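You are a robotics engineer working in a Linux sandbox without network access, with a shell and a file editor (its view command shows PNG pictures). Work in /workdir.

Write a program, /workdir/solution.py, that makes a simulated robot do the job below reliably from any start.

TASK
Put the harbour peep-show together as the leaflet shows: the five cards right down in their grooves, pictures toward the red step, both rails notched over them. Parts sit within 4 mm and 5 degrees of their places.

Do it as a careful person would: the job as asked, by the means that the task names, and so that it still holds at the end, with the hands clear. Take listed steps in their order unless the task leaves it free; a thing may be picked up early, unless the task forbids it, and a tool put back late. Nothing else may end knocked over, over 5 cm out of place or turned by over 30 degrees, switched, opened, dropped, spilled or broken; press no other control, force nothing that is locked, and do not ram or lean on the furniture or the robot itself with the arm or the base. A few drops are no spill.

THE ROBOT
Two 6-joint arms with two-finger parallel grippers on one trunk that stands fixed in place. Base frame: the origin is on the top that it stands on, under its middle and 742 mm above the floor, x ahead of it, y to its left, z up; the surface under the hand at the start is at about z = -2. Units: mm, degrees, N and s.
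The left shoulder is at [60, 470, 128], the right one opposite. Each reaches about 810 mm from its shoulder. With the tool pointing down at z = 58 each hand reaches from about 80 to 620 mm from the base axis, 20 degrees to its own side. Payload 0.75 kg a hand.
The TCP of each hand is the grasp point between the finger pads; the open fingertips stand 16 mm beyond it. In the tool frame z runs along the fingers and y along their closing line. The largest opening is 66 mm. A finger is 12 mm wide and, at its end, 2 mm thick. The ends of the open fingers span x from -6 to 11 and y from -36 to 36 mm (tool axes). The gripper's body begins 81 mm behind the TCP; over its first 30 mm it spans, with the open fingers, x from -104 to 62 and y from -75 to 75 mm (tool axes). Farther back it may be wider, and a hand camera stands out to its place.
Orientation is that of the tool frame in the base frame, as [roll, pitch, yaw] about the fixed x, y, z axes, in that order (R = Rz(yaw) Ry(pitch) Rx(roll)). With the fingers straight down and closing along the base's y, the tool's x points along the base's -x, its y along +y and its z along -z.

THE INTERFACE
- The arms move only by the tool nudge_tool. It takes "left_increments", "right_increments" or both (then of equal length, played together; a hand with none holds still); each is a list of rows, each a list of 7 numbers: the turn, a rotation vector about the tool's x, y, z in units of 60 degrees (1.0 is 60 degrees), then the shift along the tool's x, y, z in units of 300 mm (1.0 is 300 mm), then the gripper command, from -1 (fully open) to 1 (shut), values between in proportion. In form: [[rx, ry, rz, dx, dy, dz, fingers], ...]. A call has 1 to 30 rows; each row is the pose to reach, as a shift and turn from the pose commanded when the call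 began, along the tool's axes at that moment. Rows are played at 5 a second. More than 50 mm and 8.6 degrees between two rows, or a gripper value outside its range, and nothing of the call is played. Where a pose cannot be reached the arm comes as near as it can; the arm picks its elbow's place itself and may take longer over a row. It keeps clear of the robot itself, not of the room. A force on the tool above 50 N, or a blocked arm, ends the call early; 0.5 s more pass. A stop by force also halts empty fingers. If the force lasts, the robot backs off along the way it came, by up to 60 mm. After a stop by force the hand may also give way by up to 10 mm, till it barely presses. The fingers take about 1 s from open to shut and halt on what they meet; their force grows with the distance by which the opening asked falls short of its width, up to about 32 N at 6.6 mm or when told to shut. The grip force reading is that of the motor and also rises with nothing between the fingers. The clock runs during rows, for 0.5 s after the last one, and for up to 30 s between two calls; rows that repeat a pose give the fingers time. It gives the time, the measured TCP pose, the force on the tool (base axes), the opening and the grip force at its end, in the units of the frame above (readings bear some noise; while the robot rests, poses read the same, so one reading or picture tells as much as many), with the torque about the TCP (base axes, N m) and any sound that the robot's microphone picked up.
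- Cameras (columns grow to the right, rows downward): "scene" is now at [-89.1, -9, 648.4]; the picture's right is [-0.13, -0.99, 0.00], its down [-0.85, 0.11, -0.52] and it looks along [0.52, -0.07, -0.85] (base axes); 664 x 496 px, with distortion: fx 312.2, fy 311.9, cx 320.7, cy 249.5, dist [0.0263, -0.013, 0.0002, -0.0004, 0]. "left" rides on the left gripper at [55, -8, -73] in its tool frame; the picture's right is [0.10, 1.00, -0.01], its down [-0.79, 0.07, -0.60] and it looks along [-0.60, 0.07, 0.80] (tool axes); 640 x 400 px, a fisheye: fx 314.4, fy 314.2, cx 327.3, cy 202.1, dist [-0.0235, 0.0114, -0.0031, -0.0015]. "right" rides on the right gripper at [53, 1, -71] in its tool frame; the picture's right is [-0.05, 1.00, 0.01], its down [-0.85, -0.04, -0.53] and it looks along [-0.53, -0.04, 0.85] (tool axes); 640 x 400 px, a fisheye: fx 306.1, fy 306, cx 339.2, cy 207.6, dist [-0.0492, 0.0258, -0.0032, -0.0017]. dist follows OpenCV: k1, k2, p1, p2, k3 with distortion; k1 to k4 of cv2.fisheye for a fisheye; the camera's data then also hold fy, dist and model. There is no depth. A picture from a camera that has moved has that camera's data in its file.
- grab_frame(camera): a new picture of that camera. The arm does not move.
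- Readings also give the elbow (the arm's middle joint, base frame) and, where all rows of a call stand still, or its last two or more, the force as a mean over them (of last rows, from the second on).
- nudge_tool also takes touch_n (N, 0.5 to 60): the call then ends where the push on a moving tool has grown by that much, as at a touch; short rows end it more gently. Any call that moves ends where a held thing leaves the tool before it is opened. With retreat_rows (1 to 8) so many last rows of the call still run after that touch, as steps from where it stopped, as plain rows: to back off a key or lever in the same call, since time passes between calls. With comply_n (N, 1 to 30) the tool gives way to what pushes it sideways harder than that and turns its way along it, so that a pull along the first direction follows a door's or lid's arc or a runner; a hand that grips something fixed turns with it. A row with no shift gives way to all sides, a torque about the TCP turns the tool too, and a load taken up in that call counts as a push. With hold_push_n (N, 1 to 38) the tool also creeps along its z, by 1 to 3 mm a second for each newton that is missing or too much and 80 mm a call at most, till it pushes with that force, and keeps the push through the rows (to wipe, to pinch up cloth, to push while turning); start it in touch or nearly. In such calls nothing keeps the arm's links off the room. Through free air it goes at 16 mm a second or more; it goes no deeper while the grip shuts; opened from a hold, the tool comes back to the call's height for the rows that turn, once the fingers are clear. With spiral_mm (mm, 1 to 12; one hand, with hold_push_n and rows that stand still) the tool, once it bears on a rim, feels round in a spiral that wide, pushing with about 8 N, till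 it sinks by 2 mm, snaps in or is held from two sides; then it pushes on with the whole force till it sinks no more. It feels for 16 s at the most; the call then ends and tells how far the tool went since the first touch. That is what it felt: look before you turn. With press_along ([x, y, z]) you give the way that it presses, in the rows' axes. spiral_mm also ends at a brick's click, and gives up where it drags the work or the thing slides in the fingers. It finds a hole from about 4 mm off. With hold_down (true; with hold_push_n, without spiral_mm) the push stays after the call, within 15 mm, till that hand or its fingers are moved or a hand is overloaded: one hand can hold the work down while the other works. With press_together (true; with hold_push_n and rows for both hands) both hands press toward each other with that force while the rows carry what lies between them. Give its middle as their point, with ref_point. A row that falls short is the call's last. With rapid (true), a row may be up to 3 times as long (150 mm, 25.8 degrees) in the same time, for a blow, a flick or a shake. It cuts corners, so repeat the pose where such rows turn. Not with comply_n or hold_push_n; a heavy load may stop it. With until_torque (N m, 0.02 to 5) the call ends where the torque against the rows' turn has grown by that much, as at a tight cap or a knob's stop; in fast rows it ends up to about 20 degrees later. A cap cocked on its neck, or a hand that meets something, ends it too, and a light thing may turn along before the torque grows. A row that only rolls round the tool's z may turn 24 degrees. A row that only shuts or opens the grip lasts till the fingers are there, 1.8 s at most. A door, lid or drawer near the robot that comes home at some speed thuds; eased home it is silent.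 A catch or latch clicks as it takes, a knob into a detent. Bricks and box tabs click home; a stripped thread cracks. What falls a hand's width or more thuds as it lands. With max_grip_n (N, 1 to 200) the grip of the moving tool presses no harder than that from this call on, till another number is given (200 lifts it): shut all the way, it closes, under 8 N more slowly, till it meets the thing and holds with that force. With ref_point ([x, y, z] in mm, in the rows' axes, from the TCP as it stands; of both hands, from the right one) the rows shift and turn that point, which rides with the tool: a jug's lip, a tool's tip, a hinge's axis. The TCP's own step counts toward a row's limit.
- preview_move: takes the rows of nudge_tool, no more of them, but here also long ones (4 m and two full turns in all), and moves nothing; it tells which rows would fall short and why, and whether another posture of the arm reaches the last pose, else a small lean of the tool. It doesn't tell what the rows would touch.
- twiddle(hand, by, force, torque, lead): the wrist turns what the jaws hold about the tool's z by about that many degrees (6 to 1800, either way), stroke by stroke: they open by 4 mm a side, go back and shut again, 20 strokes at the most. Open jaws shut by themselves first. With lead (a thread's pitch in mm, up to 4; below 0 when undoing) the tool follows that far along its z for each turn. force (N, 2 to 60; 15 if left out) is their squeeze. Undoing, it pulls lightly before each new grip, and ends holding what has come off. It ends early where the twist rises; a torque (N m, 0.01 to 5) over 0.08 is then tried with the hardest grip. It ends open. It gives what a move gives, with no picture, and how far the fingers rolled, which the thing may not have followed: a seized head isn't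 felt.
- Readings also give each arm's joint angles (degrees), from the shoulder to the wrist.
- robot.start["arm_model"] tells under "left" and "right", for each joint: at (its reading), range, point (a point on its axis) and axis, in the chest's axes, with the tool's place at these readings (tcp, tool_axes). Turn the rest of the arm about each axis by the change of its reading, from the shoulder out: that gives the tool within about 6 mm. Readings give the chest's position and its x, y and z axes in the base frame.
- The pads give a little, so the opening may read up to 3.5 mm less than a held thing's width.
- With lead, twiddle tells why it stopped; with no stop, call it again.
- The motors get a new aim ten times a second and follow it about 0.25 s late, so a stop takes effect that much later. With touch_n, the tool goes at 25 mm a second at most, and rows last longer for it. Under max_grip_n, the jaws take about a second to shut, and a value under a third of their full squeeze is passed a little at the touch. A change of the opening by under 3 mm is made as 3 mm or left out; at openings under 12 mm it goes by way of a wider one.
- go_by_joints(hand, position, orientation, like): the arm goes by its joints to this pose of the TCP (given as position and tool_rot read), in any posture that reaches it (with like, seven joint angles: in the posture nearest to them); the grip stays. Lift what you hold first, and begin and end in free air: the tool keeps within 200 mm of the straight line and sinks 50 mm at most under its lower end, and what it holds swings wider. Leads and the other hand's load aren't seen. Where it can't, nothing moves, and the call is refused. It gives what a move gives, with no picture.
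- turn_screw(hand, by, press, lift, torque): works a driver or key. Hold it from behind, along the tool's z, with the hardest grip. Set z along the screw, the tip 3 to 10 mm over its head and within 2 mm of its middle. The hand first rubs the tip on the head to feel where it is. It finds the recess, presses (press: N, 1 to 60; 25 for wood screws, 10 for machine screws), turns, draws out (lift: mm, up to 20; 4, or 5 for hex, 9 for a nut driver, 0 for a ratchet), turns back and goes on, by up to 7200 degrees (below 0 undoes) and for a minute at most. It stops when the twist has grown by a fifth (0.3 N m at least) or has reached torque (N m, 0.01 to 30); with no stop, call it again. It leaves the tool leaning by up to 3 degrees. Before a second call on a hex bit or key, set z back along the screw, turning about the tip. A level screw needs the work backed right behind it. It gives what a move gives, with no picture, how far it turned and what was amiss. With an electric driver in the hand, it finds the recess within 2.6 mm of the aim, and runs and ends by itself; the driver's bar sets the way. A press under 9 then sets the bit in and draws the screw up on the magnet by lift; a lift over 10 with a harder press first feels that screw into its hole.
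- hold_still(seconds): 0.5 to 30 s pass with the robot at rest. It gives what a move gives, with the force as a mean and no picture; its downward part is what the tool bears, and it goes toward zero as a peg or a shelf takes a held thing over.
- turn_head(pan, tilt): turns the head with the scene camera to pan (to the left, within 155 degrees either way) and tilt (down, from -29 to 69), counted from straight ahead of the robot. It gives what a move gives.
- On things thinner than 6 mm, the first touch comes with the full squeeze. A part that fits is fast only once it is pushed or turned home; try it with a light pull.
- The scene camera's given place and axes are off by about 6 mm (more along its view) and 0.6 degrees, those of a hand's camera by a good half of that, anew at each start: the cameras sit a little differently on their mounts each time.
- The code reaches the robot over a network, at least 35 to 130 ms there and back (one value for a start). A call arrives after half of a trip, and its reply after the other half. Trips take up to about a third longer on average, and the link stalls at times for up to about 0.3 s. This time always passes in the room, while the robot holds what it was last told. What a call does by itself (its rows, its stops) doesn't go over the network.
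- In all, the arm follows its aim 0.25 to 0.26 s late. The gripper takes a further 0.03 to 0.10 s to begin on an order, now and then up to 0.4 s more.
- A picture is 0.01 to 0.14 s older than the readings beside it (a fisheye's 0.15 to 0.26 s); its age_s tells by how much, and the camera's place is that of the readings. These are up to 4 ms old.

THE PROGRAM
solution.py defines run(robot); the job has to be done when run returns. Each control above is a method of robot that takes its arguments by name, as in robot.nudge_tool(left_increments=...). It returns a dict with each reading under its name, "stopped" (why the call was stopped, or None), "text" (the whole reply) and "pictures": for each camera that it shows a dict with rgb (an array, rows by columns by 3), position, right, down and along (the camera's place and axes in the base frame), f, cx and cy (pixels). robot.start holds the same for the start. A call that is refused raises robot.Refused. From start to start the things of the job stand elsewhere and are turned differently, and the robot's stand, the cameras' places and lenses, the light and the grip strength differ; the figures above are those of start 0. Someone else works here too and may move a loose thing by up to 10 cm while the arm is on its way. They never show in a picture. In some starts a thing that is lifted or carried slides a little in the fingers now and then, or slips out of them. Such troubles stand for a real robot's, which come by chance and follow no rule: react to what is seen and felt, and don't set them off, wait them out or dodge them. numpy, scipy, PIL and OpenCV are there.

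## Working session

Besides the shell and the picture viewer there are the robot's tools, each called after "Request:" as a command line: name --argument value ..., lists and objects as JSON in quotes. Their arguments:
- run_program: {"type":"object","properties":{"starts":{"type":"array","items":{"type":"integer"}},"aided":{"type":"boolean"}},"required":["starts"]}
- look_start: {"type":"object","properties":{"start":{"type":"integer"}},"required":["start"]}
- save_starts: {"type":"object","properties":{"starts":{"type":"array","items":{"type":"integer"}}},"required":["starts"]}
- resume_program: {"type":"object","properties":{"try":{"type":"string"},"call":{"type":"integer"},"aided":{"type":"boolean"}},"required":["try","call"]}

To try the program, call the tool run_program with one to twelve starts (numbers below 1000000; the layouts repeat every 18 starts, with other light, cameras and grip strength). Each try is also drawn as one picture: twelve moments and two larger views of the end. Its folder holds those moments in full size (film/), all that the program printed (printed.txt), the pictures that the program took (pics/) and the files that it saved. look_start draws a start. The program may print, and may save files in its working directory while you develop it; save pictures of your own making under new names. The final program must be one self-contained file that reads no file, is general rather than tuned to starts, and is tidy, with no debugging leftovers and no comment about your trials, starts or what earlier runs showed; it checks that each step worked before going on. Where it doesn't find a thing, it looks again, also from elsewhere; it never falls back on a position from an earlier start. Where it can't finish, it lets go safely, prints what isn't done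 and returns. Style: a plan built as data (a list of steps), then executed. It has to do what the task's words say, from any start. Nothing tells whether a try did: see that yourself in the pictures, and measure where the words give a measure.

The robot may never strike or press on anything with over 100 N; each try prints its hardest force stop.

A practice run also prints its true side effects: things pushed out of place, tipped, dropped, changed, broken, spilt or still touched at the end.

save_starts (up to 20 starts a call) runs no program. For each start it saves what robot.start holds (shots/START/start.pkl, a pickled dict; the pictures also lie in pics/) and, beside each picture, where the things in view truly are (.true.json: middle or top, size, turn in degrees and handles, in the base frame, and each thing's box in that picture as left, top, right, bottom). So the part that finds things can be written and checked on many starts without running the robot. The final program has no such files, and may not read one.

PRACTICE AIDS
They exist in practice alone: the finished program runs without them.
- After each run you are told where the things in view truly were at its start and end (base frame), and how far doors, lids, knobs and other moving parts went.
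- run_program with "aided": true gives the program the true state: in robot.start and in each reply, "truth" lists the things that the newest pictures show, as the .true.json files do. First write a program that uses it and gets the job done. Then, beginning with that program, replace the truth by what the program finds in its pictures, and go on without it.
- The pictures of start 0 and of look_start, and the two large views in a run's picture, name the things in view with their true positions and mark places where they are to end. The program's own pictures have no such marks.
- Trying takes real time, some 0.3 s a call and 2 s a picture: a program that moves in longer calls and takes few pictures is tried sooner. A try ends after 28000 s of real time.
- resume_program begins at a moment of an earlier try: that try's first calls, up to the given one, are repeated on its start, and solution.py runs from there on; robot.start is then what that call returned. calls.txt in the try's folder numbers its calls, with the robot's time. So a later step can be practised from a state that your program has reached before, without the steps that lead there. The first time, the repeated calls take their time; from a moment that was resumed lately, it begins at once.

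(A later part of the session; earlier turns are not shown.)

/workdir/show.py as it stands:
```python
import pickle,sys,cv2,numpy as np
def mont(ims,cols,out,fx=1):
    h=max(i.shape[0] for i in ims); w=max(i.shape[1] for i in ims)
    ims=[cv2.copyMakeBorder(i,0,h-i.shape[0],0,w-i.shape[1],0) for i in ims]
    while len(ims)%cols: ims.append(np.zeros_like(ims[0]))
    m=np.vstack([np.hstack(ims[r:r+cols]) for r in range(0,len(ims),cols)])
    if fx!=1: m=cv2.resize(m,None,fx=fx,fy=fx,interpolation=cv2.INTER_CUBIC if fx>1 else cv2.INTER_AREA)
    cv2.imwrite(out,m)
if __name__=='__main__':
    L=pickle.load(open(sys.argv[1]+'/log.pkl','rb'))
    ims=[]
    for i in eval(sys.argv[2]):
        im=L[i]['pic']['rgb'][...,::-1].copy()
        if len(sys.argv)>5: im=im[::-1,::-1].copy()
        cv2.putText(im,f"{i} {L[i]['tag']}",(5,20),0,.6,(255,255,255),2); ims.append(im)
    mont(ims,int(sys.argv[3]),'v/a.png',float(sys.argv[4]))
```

View /workdir/v/a.png

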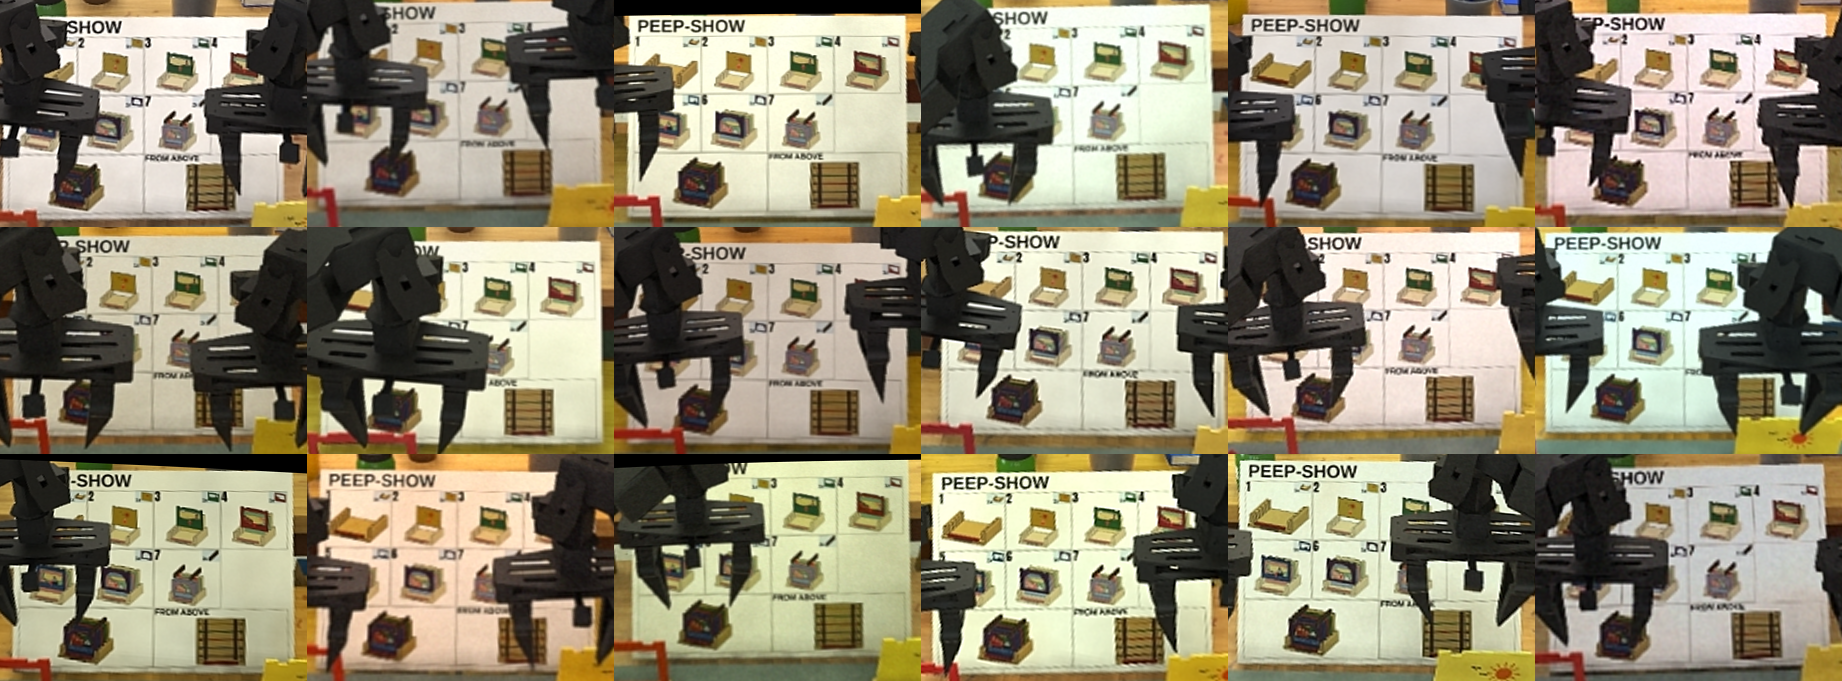

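View /workdir/runs/003_start0/film.png

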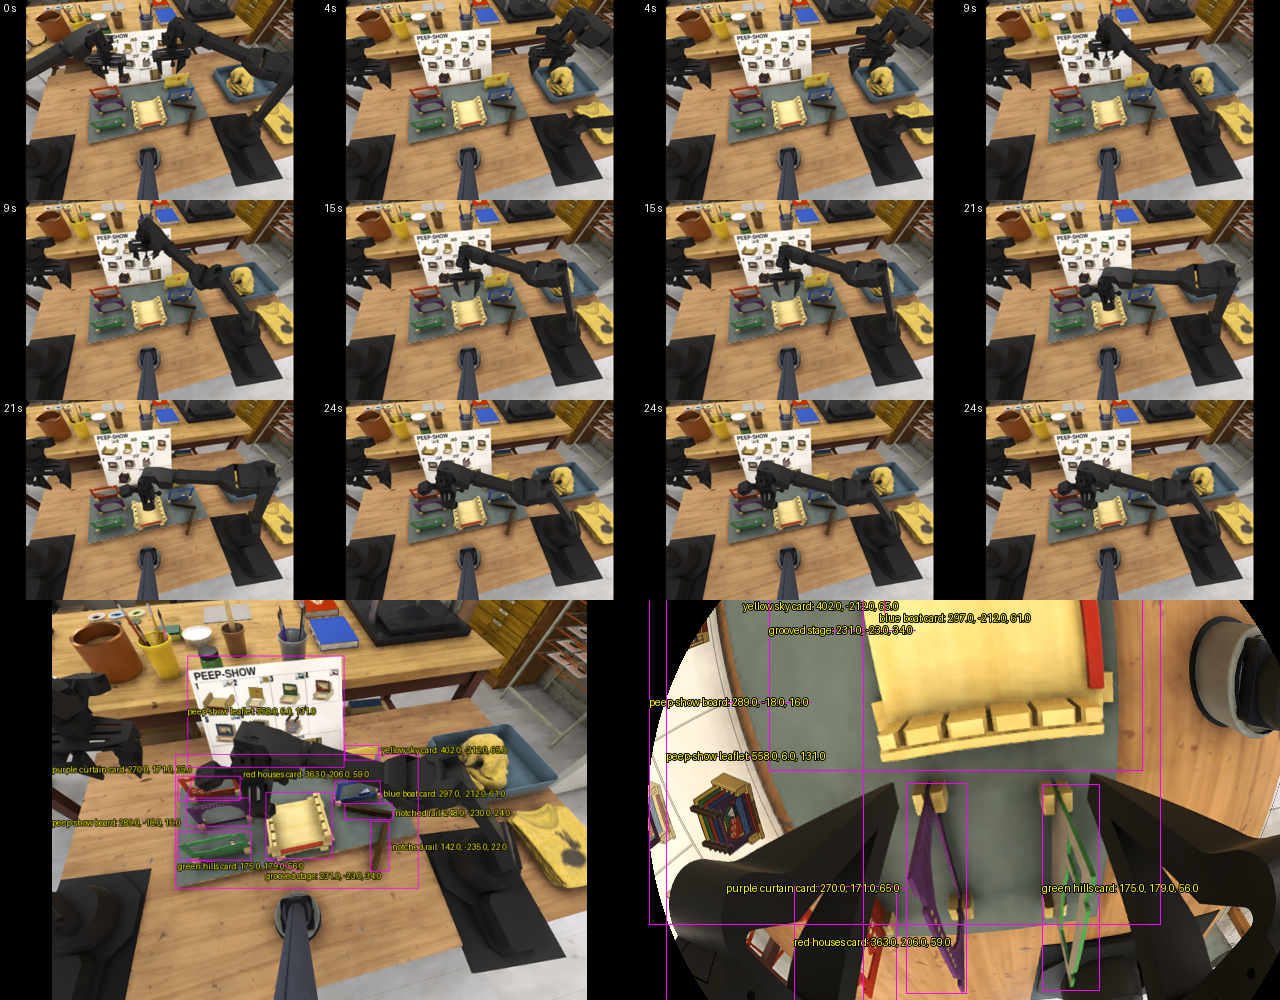

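```bash
cd /workdir; cat > base.py <<'E'
import numpy as np, cv2, pickle, time
from scipy.spatial.transform import Rotation as Rot

def rpy(a): return Rot.from_euler('xyz', a, degrees=True).as_matrix()
def Rz(a): return Rot.from_euler('z', a, degrees=True).as_matrix()
def Ry(a): return Rot.from_euler('y', a, degrees=True).as_matrix()
def Rx(a): return Rot.from_euler('x', a, degrees=True).as_matrix()
def rv(R): return Rot.from_matrix(R).as_rotvec(degrees=True)
DOWN = np.diag([-1., 1., -1.])
np.set_printoptions(precision=2, suppress=True, linewidth=200)

class Bot:
    def __init__(s, robot):
        s.r = robot; s.last = robot.start; s.grip = {'left': -1, 'right': -1}
        s.log = []
        s.cmd = {h: (s.pose(h)[0], DOWN) for h in s.grip}
    def pose(s, h):
        return np.array(s.last[h+'_position'], float), rpy(s.last[h+'_tool_rot'])
    def go(s, h, p, R=None, g=None, step=40, hold=1, **kw):
        if g is not None: s.grip[h] = g
        p0, R0 = s.cmd[h]
        if R is None: R = R0
        p = np.array(p, float)
        t = R0.T@(p-p0); w = rv(R0.T@R)
        n = int(max(1, np.ceil(np.linalg.norm(t)/step), np.ceil(np.linalg.norm(w)/8)))
        rows = [list(w*min(k, n)/n/60)+list(t*min(k, n)/n/300)+[s.grip[h]] for k in range(1, n+1+hold)]
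        s.last = s.r.nudge_tool(**{h+'_increments': rows}, **kw)
        s.cmd[h] = (p, R)
        pm, Rm = s.pose(h)
        ex = [l for l in s.last['text'].split('\n') if 'reach' in l or 'short' in l]
        print(h, p, 'err', pm-p, rv(Rm@R.T), 'F', s.last[h+'_wrist_force'], s.last[h+'_joint angles'], s.last['stopped'], ex)
        return s.last
    def snap(s, cam, tag=''):
        r = s.r.grab_frame(camera=cam)
        s.log.append(dict(tag=tag, cam=cam, pic=r['pictures'][cam], truth=r.get('truth'), cmd=dict(s.cmd), read={k: v for k, v in s.last.items() if k not in ('pictures',)}))
        return r
    def save(s):
        pickle.dump(s.log, open('log.pkl', 'wb'))
E
cat > e2.py <<'E'
def run(robot):
    b = Bot(robot)
    for h in ('left','right'): b.go(h, b.cmd[h][0])
    p0 = b.cmd['right'][0]; p1 = b.cmd['left'][0]
    b.go('left', [250, 300, 280], DOWN)
    b.go('right', [250, -330, 280], DOWN)
    b.snap('scene')
    Y = Rz(5)
    for p, R in [([240,-23,170], Y@DOWN), ([250,-23,130], Y@Ry(25)@DOWN), ([200,-26,90], Y@Ry(-20)@DOWN), ([231,-23,150], Y@Rz(45)@DOWN),
                 ([231,-23,220], Y@Rz(90)@DOWN), ([231,-23,150], Y@Rz(90)@DOWN), ([231,-5,70], Y@Rx(20)@Rz(90)@DOWN), ([228,25,75], Y@Rz(90)@DOWN), ([231,-40,80], Y@Rz(90)@DOWN),
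                 ([231,-23,170], Y@Rz(90)@DOWN), ([231,-23,170], Y@DOWN), ([231,-23,170], Y@Rx(30)@Rz(-90)@DOWN), ([231,-23,170], Y@DOWN),
                 ([380,-212,170], Y@DOWN), ([345,-215,150], Y@Ry(-10)@DOWN),([250,-215,150], Y@Ry(-10)@DOWN), ([250,-215,100], Y@Ry(-30)@DOWN), ([235,-225,70], Rz(-19)@Ry(-20)@DOWN), ([235,-225,170], DOWN), ([130,-235,80], Rz(60)@DOWN), ([140,-235,180], Rz(60)@DOWN), ([297,-212,170], Y@Rz(90)@DOWN), ([402,-212,170], Y@Rz(90)@DOWN)]:
        b.go('right', p, R, hold=2); b.snap('right', 'r')
    b.go('right', p0, DOWN)
    for g in (-1, 0, .5, 1):
        b.go('right', p0, DOWN, g=g, hold=3); b.snap('right', 'g%g' % g); print(b.last['right_opening'], b.last['right_grip_force'])
    for ax in range(3):
        for d in (1,2,3,4,6,8,7,6,5,4,2,0):
            b.go('right', p0+np.eye(3)[ax]*d, hold=0)
    b.go('right', [250, -330, 280], DOWN)
    for p, R in [([240,-23,170], Y@DOWN), ([231,-23,150], Y@Rz(-45)@DOWN), ([231,-23,200], Y@Rz(-90)@DOWN), ([231,-23,150], Y@Rz(-90)@DOWN), ([231,-40,70], Y@Rx(-20)@Rz(-90)@DOWN), ([231,-23,170], Y@Rz(-90)@DOWN),
                 ([231,-23,170], Y@DOWN), ([231,-23,170], Y@Rx(-30)@Rz(90)@DOWN), ([231,-23,170], Y@DOWN),
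                 ([330,203,150], Y@Ry(-10)@DOWN), ([235,168,150], Y@Ry(-10)@DOWN), ([130,175,150], Y@Ry(-10)@DOWN), ([125,175,100], Y@Ry(-30)@DOWN), ([130,175,170], Y@DOWN), ([175,179,170], Y@Rz(-90)@DOWN), ([270,171,170], Y@Rz(-90)@DOWN), ([363,206,170], Y@Rz(-90)@DOWN)]:
        b.go('left', p, R, hold=2); b.snap('left', 'l')
    b.go('left', p1, DOWN)
    for g in (-1, 0, .5, 1):
        b.go('left', p1, DOWN, g=g, hold=3); b.snap('left', 'g%g' % g); print(b.last['left_opening'], b.last['left_grip_force'])
    b.save()
E
cat base.py e2.py > solution.py
```

```text
(no output)
```

Request:
run_program --starts '[0]' --aided true

```text
start 0: the program ran to its end; ended at 146 s after 140 calls; force stops 0; side effects: none; picture: runs/004_start0/film.png
truly, at the start (base frame, mm): yellow sky card middle [402.0, -212.0, 65.0], turned -85.0 degrees; green hills card middle [175.0, 179.0, 56.0], turned -85.0 degrees; red houses card middle [363.0, 206.0, 59.0], turned -85.0 degrees; blue boat card middle [297.0, -212.0, 61.0], turned -85.0 degrees; purple curtain card middle [270.0, 171.0, 65.0], turned -85.0 degrees; notched rail middle [248.0, -230.0, 24.0], turned -19.0 degrees; notched rail middle [142.0, -235.0, 22.0], turned -117.0 degrees; grooved stage middle [231.0, -23.0, 34.0], turned -85.0 degrees; peep-show board middle [289.0, -18.0, 16.0], turned -85.0 degrees; peep-show leaflet middle [558.0, 6.0, 131.0], turned -87.0 degrees; sap green pigment jar middle [735.0, 184.0, 190.0], turned 107.0 degrees; round brush middle [753.0, -101.0, 246.0], turned 48.0 degrees; round brush middle [758.0, -48.0, 238.0], turned 48.0 degrees
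truly, at the end (base frame, mm): yellow sky card middle [402.0, -212.0, 65.0], turned -85.0 degrees; green hills card middle [175.0, 179.0, 56.0], turned -85.0 degrees; red houses card middle [363.0, 206.0, 59.0], turned -85.0 degrees; blue boat card middle [297.0, -212.0, 61.0], turned -85.0 degrees; purple curtain card middle [270.0, 171.0, 65.0], turned -85.0 degrees; notched rail middle [248.0, -230.0, 24.0], turned -19.0 degrees; notched rail middle [142.0, -235.0, 22.0], turned -117.0 degrees; peep-show board middle [289.0, -18.0, 16.0], turned -85.0 degrees; grooved stage middle [231.0, -23.0, 34.0], turned -85.0 degrees; peep-show leaflet middle [558.0, 6.0, 131.0], turned -87.0 degrees; sap green pigment jar middle [735.0, 184.0, 190.0], turned 107.0 degrees; yellow t-shirt middle [374.0, -639.0, 35.0], its own corners (two of the hem, then the upper outer ends) [[313.0, -650.0, 4.0], [367.0, -645.0, 4.0], [417.0, -737.0, 3.0], [315.0, -574.0, 3.0]], the middle of its top edge [467.0, -644.0, 6.0], 20% lying open; shirt tray middle [372.0, -653.0, 28.0], turned -85.0 degrees
-15.6] [2.34 0.81 0.11] F [4.6, -11.7, 2.0] [70.9, 37.9, 0.0, 50.9, 0.0, 93.7, -14.1] None []
left [231. -40.  70.] err [ -2.9   2.5 -13.5] [ 2.37  0.49 -0.1 ] F [3.2, -8.6, -0.3] [69.9, 29.3, 0.0, 82.9, 6.2, 51.1, -18.4] None []
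left [231. -23. 170.] err [0.8 2.9 1.7] [ 0.7   0.06 -0.2 ] F [-3.8, 10.7, -4.1] [70.8, 35.8, 0.0, 47.4, -0.2, 97.5, -14.5] None []
left [231. -23. 170.] err [0.7 2.2 1.2] [ 0.81 -0.03 -0.3 ] F [-1.5, 6.0, -1.2] [70.8, 36.1, 0.0, 47.1, -0.2, 97.6, 75.5] None []
left [231. -23. 170.] err [  1.    0.5 -11.9] [ 1.86  0.6  -0.34] F [3.3, -7.8, 0.7] [67.4, 15.8, 0.0, 87.0, 11.2, 50.9, 157.1] None []
left [231. -23. 170.] err [0.  2.7 1.4] [0.79 0.17 0.4 ] F [-2.6, 7.9, -3.1] [70.8, 35.9, 0.0, 47.4, 0.0, 97.5, 76.1] None []
left [330. 203. 150.] err [-1.8 -0.8 -3.8] [ 0.99  1.19 -0.12] F [3.7, -4.5, 1.6] [49.1, 2.8, 0.0, 102.9, -8.3, 70.2, 56.4] None []
left [235. 168. 150.] err [-0.7 -0.3 -1.9] [ 0.94  0.58 -0.23] F [4.1, -5.9, 0.4] [65.3, -1.5, 0.0, 107.9, -9.7, 71.6, 72.9] None []
left [130. 175. 150.] err [ 1.6 -0.3 -0.2] [ 0.88  0.07 -0.14] F [0.9, -4.7, 0.8] [82.9, -8.1, 0.0, 115.0, -10.4, 73.9, 90.5] None []
left [125. 175. 100.] err [0.3 1.3 6.7] [-0.16 -0.11  0.1 ] F [1.0, -1.1, 2.0] [96.5, -2.7, 0.0, 123.0, -31.6, 69.5, 115.5] None []
left [130. 175. 170.] err [-1.2  2.5 -5. ] [ 1.99  0.17 -0.3 ] F [-1.3, 0.6, -4.6] [76.9, -8.3, 0.0, 111.6, -0.2, 78.7, 81.6] None []
left [175. 179. 170.] err [-2.1  2.5  3.8] [ 0.4   0.03 -0.  ] F [-2.8, 4.3, -2.4] [68.7, -8.0, 0.0, 109.5, -0.1, 78.9, -16.4] None []
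left [270. 171. 170.] err [-4.2  2.3  3. ] [ 0.38  0.23 -0.1 ] F [-4.9, 4.8, -2.8] [55.3, 1.5, 0.0, 98.8, -0.1, 80.2, -29.8] None []
left [363. 206. 170.] err [-4.5  1.1  3.4] [ 0.27  0.32 -0.1 ] F [-4.2, 4.7, -2.2] [41.4, 8.4, 0.0, 89.9, 0.0, 82.2, -43.8] None []
left [330.4 128.5 229.7] err [0.2 3.1 2. ] [ 0.6  0.5 -0.2] F [-4.4, 6.6, -4.3] [51.3, 15.5, 0.0, 68.8, 0.1, 96.6, 51.0] None []
left [330.4 128.5 229.7] err [0.2 3.1 2.1] [ 0.6  0.5 -0.2] F [-4.5, 5.9, -4.3] [51.3, 15.5, 0.0, 68.8, 0.1, 96.6, 51.0] None []
66.0 0.0
left [330.4 128.5 229.7] err [1.  2.5 1.9] [ 0.3  0.3 -0.2] F [-2.3, 2.4, -2.0] [51.3, 15.5, 0.0, 68.8, 0.1, 96.3, 51.0] None []
33.0 0.0
left [330.4 128.5 229.7] err [0.9 2.7 1.9] [ 0.4  0.4 -0.2] F [-3.0, 3.1, -3.0] [51.3, 15.5, 0.0, 68.8, 0.1, 96.3, 51.0] None []
17.1 0.0
left [330.4 128.5 229.7] err [0.1 2.3 1.9] [ 0.5  0.4 -0.3] F [-4.6, 5.7, -3.8] [51.4, 15.5, 0.0, 68.8, 0.1, 96.4, 51.1] None []
0.0 24.9
```

```bash
cd /workdir; head -80 runs/004_start0/printed.txt | sed 's/None \[\]//; s/  */ /g' | cut -c1-190; python3 show.py runs/004_start0 "[3,7,8,9,17,18,20,22]" 2 1.5 r
```

```text
left [330.4 128.5 229.7] err [0. 0.1 0. ] [ 0.7 0.6 -0. ] F [-0.8, 0.1, -0.4] [51.6, 16.0, 0.0, 68.4, 0.1, 96.5, 51.5] 
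right [ 327. -135.8 230.4] err [0. 0. 0.] [-0.6 0.3 0. ] F [-1.7, -1.7, -0.9] [51.4, 14.3, 0.0, 70.8, -0.1, 95.7, 51.3] 
left [250. 300. 280.] err [ 3.4 -4. 4.5] [ 0.2 0.5 -0. ] F [3.6, -3.3, 2.5] [41.8, -17.5, 0.0, 97.4, 0.2, 100.6, 41.8] 
right [ 250. -330. 280.] err [3.7 3.5 1.4] [-0.3 0.5 0. ] F [3.3, 3.1, 1.8] [36.5, -21.1, 0.0, 101.1, 0.0, 100.6, 36.5] 
right [240. -23. 170.] err [ 1.6 -3.7 1.5] [-0.59 -0.15 -0.1 ] F [-3.0, -6.1, -2.4] [67.8, 25.0, 0.0, 65.6, -0.3, 89.9, 62.9] 
right [250. -23. 130.] err [-0.6 -1.3 2.2] [-0.43 -0.24 0.11] F [-4.0, -5.7, -1.4] [59.1, 37.7, 0.0, 55.2, 20.0, 101.9, 55.6] 
right [200. -26. 90.] err [ 0.1 -2.5 -11.9] [-2.22 0.5 -0.17] F [1.2, 6.2, -0.6] [80.6, 23.0, 0.0, 89.4, -21.1, 66.3, 83.7] 
right [231. -23. 150.] err [-0.6 -2. 2. ] [-0.47 -0.25 0.1 ] F [-2.4, -7.1, -2.4] [69.2, 24.5, 0.0, 70.2, -0.4, 85.7, 19.1] 
right [231. -23. 220.] err [-0.4 -1.9 0.9] [-0.38 -0.23 -0.3 ] F [-2.8, -6.9, -3.6] [69.2, 25.2, 0.0, 55.9, -0.4, 99.3, -25.6] 
right [231. -23. 150.] err [ 0.1 -0.6 -0.6] [-0.8 -0.07 -0.2 ] F [1.9, 3.5, 1.8] [69.2, 25.2, 0.0, 69.6, -0.4, 85.9, -25.7] 
right [231. -5. 70.] err [ -0.6 -3. -10.8] [-2.05 0.49 0.03] F [3.1, 6.8, -1.8] [66.1, 22.5, 0.0, 93.9, 12.2, 48.7, -35.8] 
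right [228. 25. 75.] err [ 0.9 -2.4 2.8] [-0.38 -0.23 0.1 ] F [-2.9, -7.2, -0.8] [71.2, 36.7, 0.0, 63.9, -0.3, 79.8, -23.9] 
right [231. -40. 80.] err [ -2. -1.7 -12.5] [-2.04 0.42 -0.01] F [1.6, 7.3, -0.4] [68.6, 26.3, 0.0, 83.9, -0.4, 71.9, -26.3] 
right [231. -23. 170.] err [ 0.9 -0.3 -10.2] [-1.73 0.25 0.09] F [-0.7, -3.2, -3.3] [69.1, 25.9, 0.0, 66.5, -0.4, 89.4, -26.1] 
right [231. -23. 170.] err [ 0.5 0.1 -8.3] [-1.64 0.36 0.11] F [0.7, 0.5, -1.2] [69.1, 25.9, 0.0, 66.1, -0.2, 89.7, 64.0] 
right [231. -23. 170.] err [ 1.7 -0.2 -9.7] [-1.74 0.37 0.59] F [3.3, 5.7, 0.9] [62.5, 9.4, 0.0, 95.7, 19.6, 52.4, 138.1] 
right [231. -23. 170.] err [-0.1 -2. 2.3] [-0.51 0.06 -0.5 ] F [-2.3, -6.7, -1.6] [69.1, 24.5, 0.0, 66.4, -0.1, 89.7, 64.5] 
right [ 380. -212. 170.] err [ 0.5 1. -6.7] [-1.12 1.31 0.01] F [6.3, 4.4, 0.9] [38.9, 12.2, 0.0, 86.6, 0.0, 83.0, 33.9] 
right [ 345. -215. 150.] err [ 1. -0.6 -5.6] [-1.02 1.42 -0.04] F [4.7, 4.8, 0.1] [44.8, 2.6, 0.0, 103.4, -6.6, 68.2, 41.9] 
right [ 250. -215. 150.] err [ 2.2 0.9 -1.3] [-0.76 0.74 0.08] F [3.7, 4.2, 0.3] [58.0, -8.5, 0.0, 115.5, -8.3, 68.2, 55.6] 
right [ 250. -215. 100.] err [ 0.8 -0.8 3. ] [-0.35 0.07 -0.1 ] F [0.2, 3.0, 1.1] [69.6, -9.8, 0.0, 131.5, -35.8, 50.8, 85.9] 
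right [ 235. -225. 70.] err [-1.4 -1.9 3.7] [-0.01 -0.31 0.33] F [-2.3, -2.2, -1.3] [67.8, -3.9, 0.0, 128.5, -24.4, 56.5, 100.3] 
right [ 235. -225. 170.] err [-0.9 -1. -3.5] [-1.2 0.3 0. ] F [-0.1, 0.1, -3.4] [54.8, -9.1, 0.0, 112.1, -0.4, 78.2, 54.8] 
right [ 130. -235. 80.] err [ 1.6 -2.1 1.5] [-0.89 0.06 -0.3 ] F [2.4, 4.2, 0.4] [73.1, -13.4, 0.0, 134.0, -0.3, 60.4, 13.5] 
right [ 140. -235. 180.] err [-0.5 -3. -1.3] [-1.22 -0.11 -0.09] F [-0.7, 0.8, -2.5] [71.4, -19.9, 0.0, 119.9, -0.4, 81.2, 11.6] 
right [ 297. -212. 170.] err [-2.6 -3.3 3.5] [-0.52 0.16 -0. ] F [-3.6, -3.1, -0.9] [47.6, -1.3, 0.0, 102.0, -0.3, 79.7, -47.4] 
right [ 402. -212. 170.] err [-1.4 -0.6 2.8] [-0.41 0.06 -0. ] F [-4.5, -3.7, -2.6] [37.2, 13.9, 0.0, 82.3, -0.3, 84.1, -57.8] 
right [ 327. -135.8 230.4] err [ 0.8 -1. 1.9] [-0.4 0.2 0.2] F [-3.1, -4.4, -3.4] [51.3, 14.0, 0.0, 70.8, -0.1, 95.6, 51.0] 
right [ 327. -135.8 230.4] err [ 0.8 -1. 2. ] [-0.4 0.2 0.1] F [-4.2, -5.2, -3.3] [51.3, 14.0, 0.0, 70.8, -0.1, 95.6, 51.1] 
66.0 0.0
right [ 327. -135.8 230.4] err [ 0.8 -0.6 2. ] [-0.3 0.1 0.2] F [0.8, -0.6, 1.3] [51.3, 14.0, 0.0, 70.8, -0.1, 95.6, 51.1] 
33.0 0.2
right [ 327. -135.8 230.4] err [-0.3 -0.6 1.8] [-0.5 0.1 0.2] F [-3.6, -4.7, -3.1] [51.4, 14.0, 0.0, 70.8, -0.1, 95.7, 51.1] 
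17.1 0.0
right [ 327. -135.8 230.4] err [-0.2 -0.5 1.9] [-0.4 0.1 0.2] F [-1.0, -0.3, 0.8] [51.4, 14.0, 0.0, 70.8, -0.1, 95.7, 51.1] 
0.0 25.0
right [ 328. -135.8 230.4] err [-1.2 -0.5 1.8] [-0.4 0.1 0.2] F [-2.6, -2.6, -2.0] [51.4, 14.0, 0.0, 70.8, -0.1, 95.7, 51.1] 
right [ 329. -135.8 230.4] err [-1.5 -0.5 2.5] [-0.4 0.1 0.2] F [-3.5, -4.8, -3.8] [51.4, 14.0, 0.0, 70.7, -0.1, 95.7, 51.1] 
right [ 330. -135.8 230.4] err [-1.6 -0.5 2.7] [-0.3 -0. 0.2] F [-3.0, -3.1, -1.5] [51.3, 14.0, 0.0, 70.6, -0.1, 95.7, 51.1] 
right [ 331. -135.8 230.4] err [-1.4 -1.2 2. ] [-0.4 0.1 0.2] F [-4.0, -4.5, -2.5] [51.1, 14.1, 0.0, 70.6, -0.1, 95.7, 50.8] 
right [ 333. -135.8 230.4] err [-1.3 -0.2 2.8] [-0.2 -0.1 0.2] F [-4.1, -5.0, -2.8] [50.9, 14.4, 0.0, 70.1, -0.1, 95.7, 50.7] 
right [ 335. -135.8 230.4] err [-0.6 -0.6 3. ] [-0.2 -0.1 0.2] F [-4.7, -4.7, -3.2] [50.6, 14.7, 0.0, 69.5, -0.1, 95.9, 50.4] 
right [ 334. -135.8 230.4] err [ 0.6 -0.6 3.1] [-0.2 -0.1 0.2] F [-1.0, -1.3, 0.9] [50.6, 14.7, 0.0, 69.5, -0.1, 95.9, 50.4] 
right [ 333. -135.8 230.4] err [ 1.6 -0.6 3.1] [-0.2 -0.1 0.2] F [-0.8, -1.1, 0.1] [50.6, 14.7, 0.0, 69.5, -0.1, 95.9, 50.4] 
right [ 332. -135.8 230.4] err [1.9 0.1 3.1] [-0.2 -0.1 0.3] F [1.3, 2.4, 2.3] [50.8, 14.7, 0.0, 69.5, -0.1, 95.9, 50.4] 
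right [ 331. -135.8 230.4] err [2.7 0.2 3.1] [-0.2 -0.1 0.3] F [2.3, 2.0, 2.0] [50.8, 14.7, 0.0, 69.5, -0.1, 95.9, 50.4] 
right [ 329. -135.8 230.4] err [2.2 0.3 0.7] [-0.5 0.2 0.3] F [2.0, 3.2, 2.4] [51.0, 14.7, 0.0, 69.9, -0.1, 95.9, 50.7] 
right [ 327. -135.8 230.4] err [ 2.5 0.7 -1.6] [-0.8 0.4 0.3] F [3.1, 3.6, 3.4] [51.2, 14.7, 0.0, 70.3, -0.1, 95.8, 50.9] 
right [ 327. -134.8 230.4] err [ 2.1 -0.1 -1.6] [-0.8 0.4 0.3] F [2.6, 2.5, 1.3] [51.3, 14.7, 0.0, 70.3, -0.1, 95.8, 50.9] 
right [ 327. -133.8 230.4] err [ 1.5 -0.5 -1.4] [-0.8 0.4 0.3] F [0.4, 0.0, -0.2] [51.4, 14.7, 0.0, 70.3, -0.1, 95.8, 51.1] 
right [ 327. -132.8 230.4] err [ 0.7 -1. -1.3] [-0.8 0.4 0.3] F [0.0, -0.6, -0.5] [51.6, 14.7, 0.0, 70.3, -0.1, 95.8, 51.2] 
right [ 327. -131.8 230.4] err [ 0.7 -2. -1.3] [-0.8 0.4 0.3] F [-0.7, -1.0, -2.1] [51.5, 14.7, 0.0, 70.3, -0.1, 95.8, 51.2] 
right [ 327. -129.8 230.4] err [-0.3 -2.5 -0.5] [-0.6 0.3 0.3] F [-2.9, -4.1, -3.5] [51.8, 14.7, 0.0, 70.2, -0.1, 95.8, 51.5] 
right [ 327. -127.8 230.4] err [-0.6 -2.2 3. ] [-0.2 -0.1 0.3] F [-4.2, -5.5, -3.2] [52.0, 14.7, 0.0, 69.5, -0.1, 95.9, 51.7] 
right [ 327. -128.8 230.4] err [-0.4 -1. 2.8] [-0.2 -0.1 0.3] F [-2.2, -2.8, -2.3] [52.0, 14.8, 0.0, 69.4, -0.1, 95.9, 51.7] 
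right [ 327. -129.8 230.4] err [-0.4 0. 2.8] [-0.2 -0.1 0.3] F [-0.7, 0.2, 0.4] [52.0, 14.8, 0.0, 69.4, -0.1, 95.9, 51.7] 
right [ 327. -130.8 230.4] err [-0.4 1. 2.8] [-0.2 -0.1 0.3] F [0.6, 1.1, 0.9] [52.0, 14.8, 0.0, 69.4, -0.1, 95.9, 51.7] 
right [ 327. -131.8 230.4] err [-0.1 1.2 2.1] [-0.3 -0. 0.2] F [1.1, 3.1, 2.5] [51.9, 14.8, 0.0, 69.6, -0.1, 95.9, 51.7] 
right [ 327. -133.8 230.4] err [ 0. 1.1 -1.1] [-0.7 0.3 0.1] F [1.9, 4.1, 2.5] [51.7, 14.8, 0.0, 70.2, -0.1, 95.8, 51.5] 
right [ 327. -135.8 230.4] err [ 0.7 1.8 -2.9] [-0.9 0.5 0.2] F [3.5, 3.6, 3.0] [51.5, 14.8, 0.0, 70.6, -0.1, 95.7, 51.3] 
right [ 327. -135.8 231.4] err [ 0.9 1.1 -4.5] [-1. 0.6 0.11] F [1.3, 1.1, 0.2] [51.4, 14.8, 0.0, 70.7, -0.1, 95.7, 51.2] 
right [ 327. -135.8 232.4] err [ 0.9 1.1 -5.5] [-1. 0.6 0.11] F [1.1, 2.0, -0.5] [51.4, 14.8, 0.0, 70.7, -0.1, 95.7, 51.2] 
right [ 327. -135.8 233.4] err [ 0.9 1.1 -6.5] [-1. 0.6 0.11] F [1.3, 1.8, -0.8] [51.4, 14.8, 0.0, 70.7, -0.1, 95.7, 51.2] 
right [ 327. -135.8 234.4] err [ 0.5 0.6 -7. ] [-1.1 0.7 0.11] F [-1.2, -1.9, -3.0] [51.4, 14.8, 0.0, 70.6, -0.1, 95.9, 51.2] 
right [ 327. -135.8 236.4] err [ 0.3 0.4 -7.5] [-1.2 0.7 0.11] F [-0.6, -1.1, -3.0] [51.4, 14.8, 0.0, 70.3, -0.1, 96.3, 51.2] 
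right [ 327. -135.8 238.4] err [ 0.6 0.5 -5.7] [-1. 0.6 0.11] F [-1.5, -2.4, -1.6] [51.4, 14.8, 0.0, 69.6, -0.1, 96.8, 51.2] 
right [ 327. -135.8 237.4] err [ 0.3 0.3 -4.5] [-1.1 0.7 0.11] F [0.5, 0.6, -0.3] [51.4, 14.8, 0.0, 69.6, -0.1, 96.9, 51.2] 
right [ 327. -135.8 236.4] err [ 0.4 0.3 -3.5] [-1.1 0.7 0.11] F [0.1, 0.1, -0.1] [51.4, 14.8, 0.0, 69.6, -0.1, 96.9, 51.2] 
right [ 327. -135.8 235.4] err [ 0.8 0.8 -2.5] [-1. 0.5 0.1] F [1.2, 2.1, 1.2] [51.4, 14.8, 0.0, 69.6, -0.1, 96.8, 51.2] 
right [ 327. -135.8 234.4] err [ 0.9 1.1 -2.9] [-0.9 0.5 0.1] F [3.3, 4.3, 1.6] [51.4, 14.8, 0.0, 69.8, -0.1, 96.5, 51.2] 
right [ 327. -135.8 232.4] err [ 1.2 1.6 -2.8] [-0.8 0.5 0.1] F [3.3, 3.8, 2.0] [51.4, 14.8, 0.0, 70.1, -0.1, 96.1, 51.2] 
right [ 327. -135.8 230.4] err [ 1.5 1.8 -2.2] [-0.8 0.4 0.1] F [3.7, 3.4, 2.4] [51.4, 14.8, 0.0, 70.4, -0.1, 95.7, 51.2] 
right [ 250. -330. 280.] err [2.4 2.4 1.7] [-0.2 0.3 0.2] F [3.8, 3.4, 2.1] [36.5, -21.5, 0.0, 101.5, 0.0, 100.5, 36.3] 
left [240. -23. 170.] err [-0.6 0.9 -0.6] [ 0.69 0.16 -0.1 ] F [-3.9, 11.8, -4.4] [70.0, 37.2, 0.0, 45.6, 0.0, 98.0, 74.8] 
left [231. -23. 150.] err [ 0.5 -0.5 -6.8] [1.66 0.43 0.29] F [1.6, -8.3, 2.2] [70.9, 37.2, 0.0, 50.6, -0.1, 94.0, 31.1] 
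left [231. -23. 200.] err [-0.9 0.9 0.1] [0.69 0.16 0. ] F [-3.6, 11.5, -4.2] [70.9, 38.1, 0.0, 37.9, 0.0, 104.7, -14.1] 
left [231. -23. 150.] err [ 0.2 -0.9 -15.6] [2.34 0.81 0.11] F [4.6, -11.7, 2.0] [70.9, 37.9, 0.0, 50.9, 0.0, 93.7, -14.1] 
left [231. -40. 70.] err [ -2.9 2.5 -13.5] [ 2.37 0.49 -0.1 ] F [3.2, -8.6, -0.3] [69.9, 29.3, 0.0, 82.9, 6.2, 51.1, -18.4] 
left [231. -23. 170.] err [0.8 2.9 1.7] [ 0.7 0.06 -0.2 ] F [-3.8, 10.7, -4.1] [70.8, 35.8, 0.0, 47.4, -0.2, 97.5, -14.5] 
left [231. -23. 170.] err [0.7 2.2 1.2] [ 0.81 -0.03 -0.3 ] F [-1.5, 6.0, -1.2] [70.8, 36.1, 0.0, 47.1, -0.2, 97.6, 75.5] 
```

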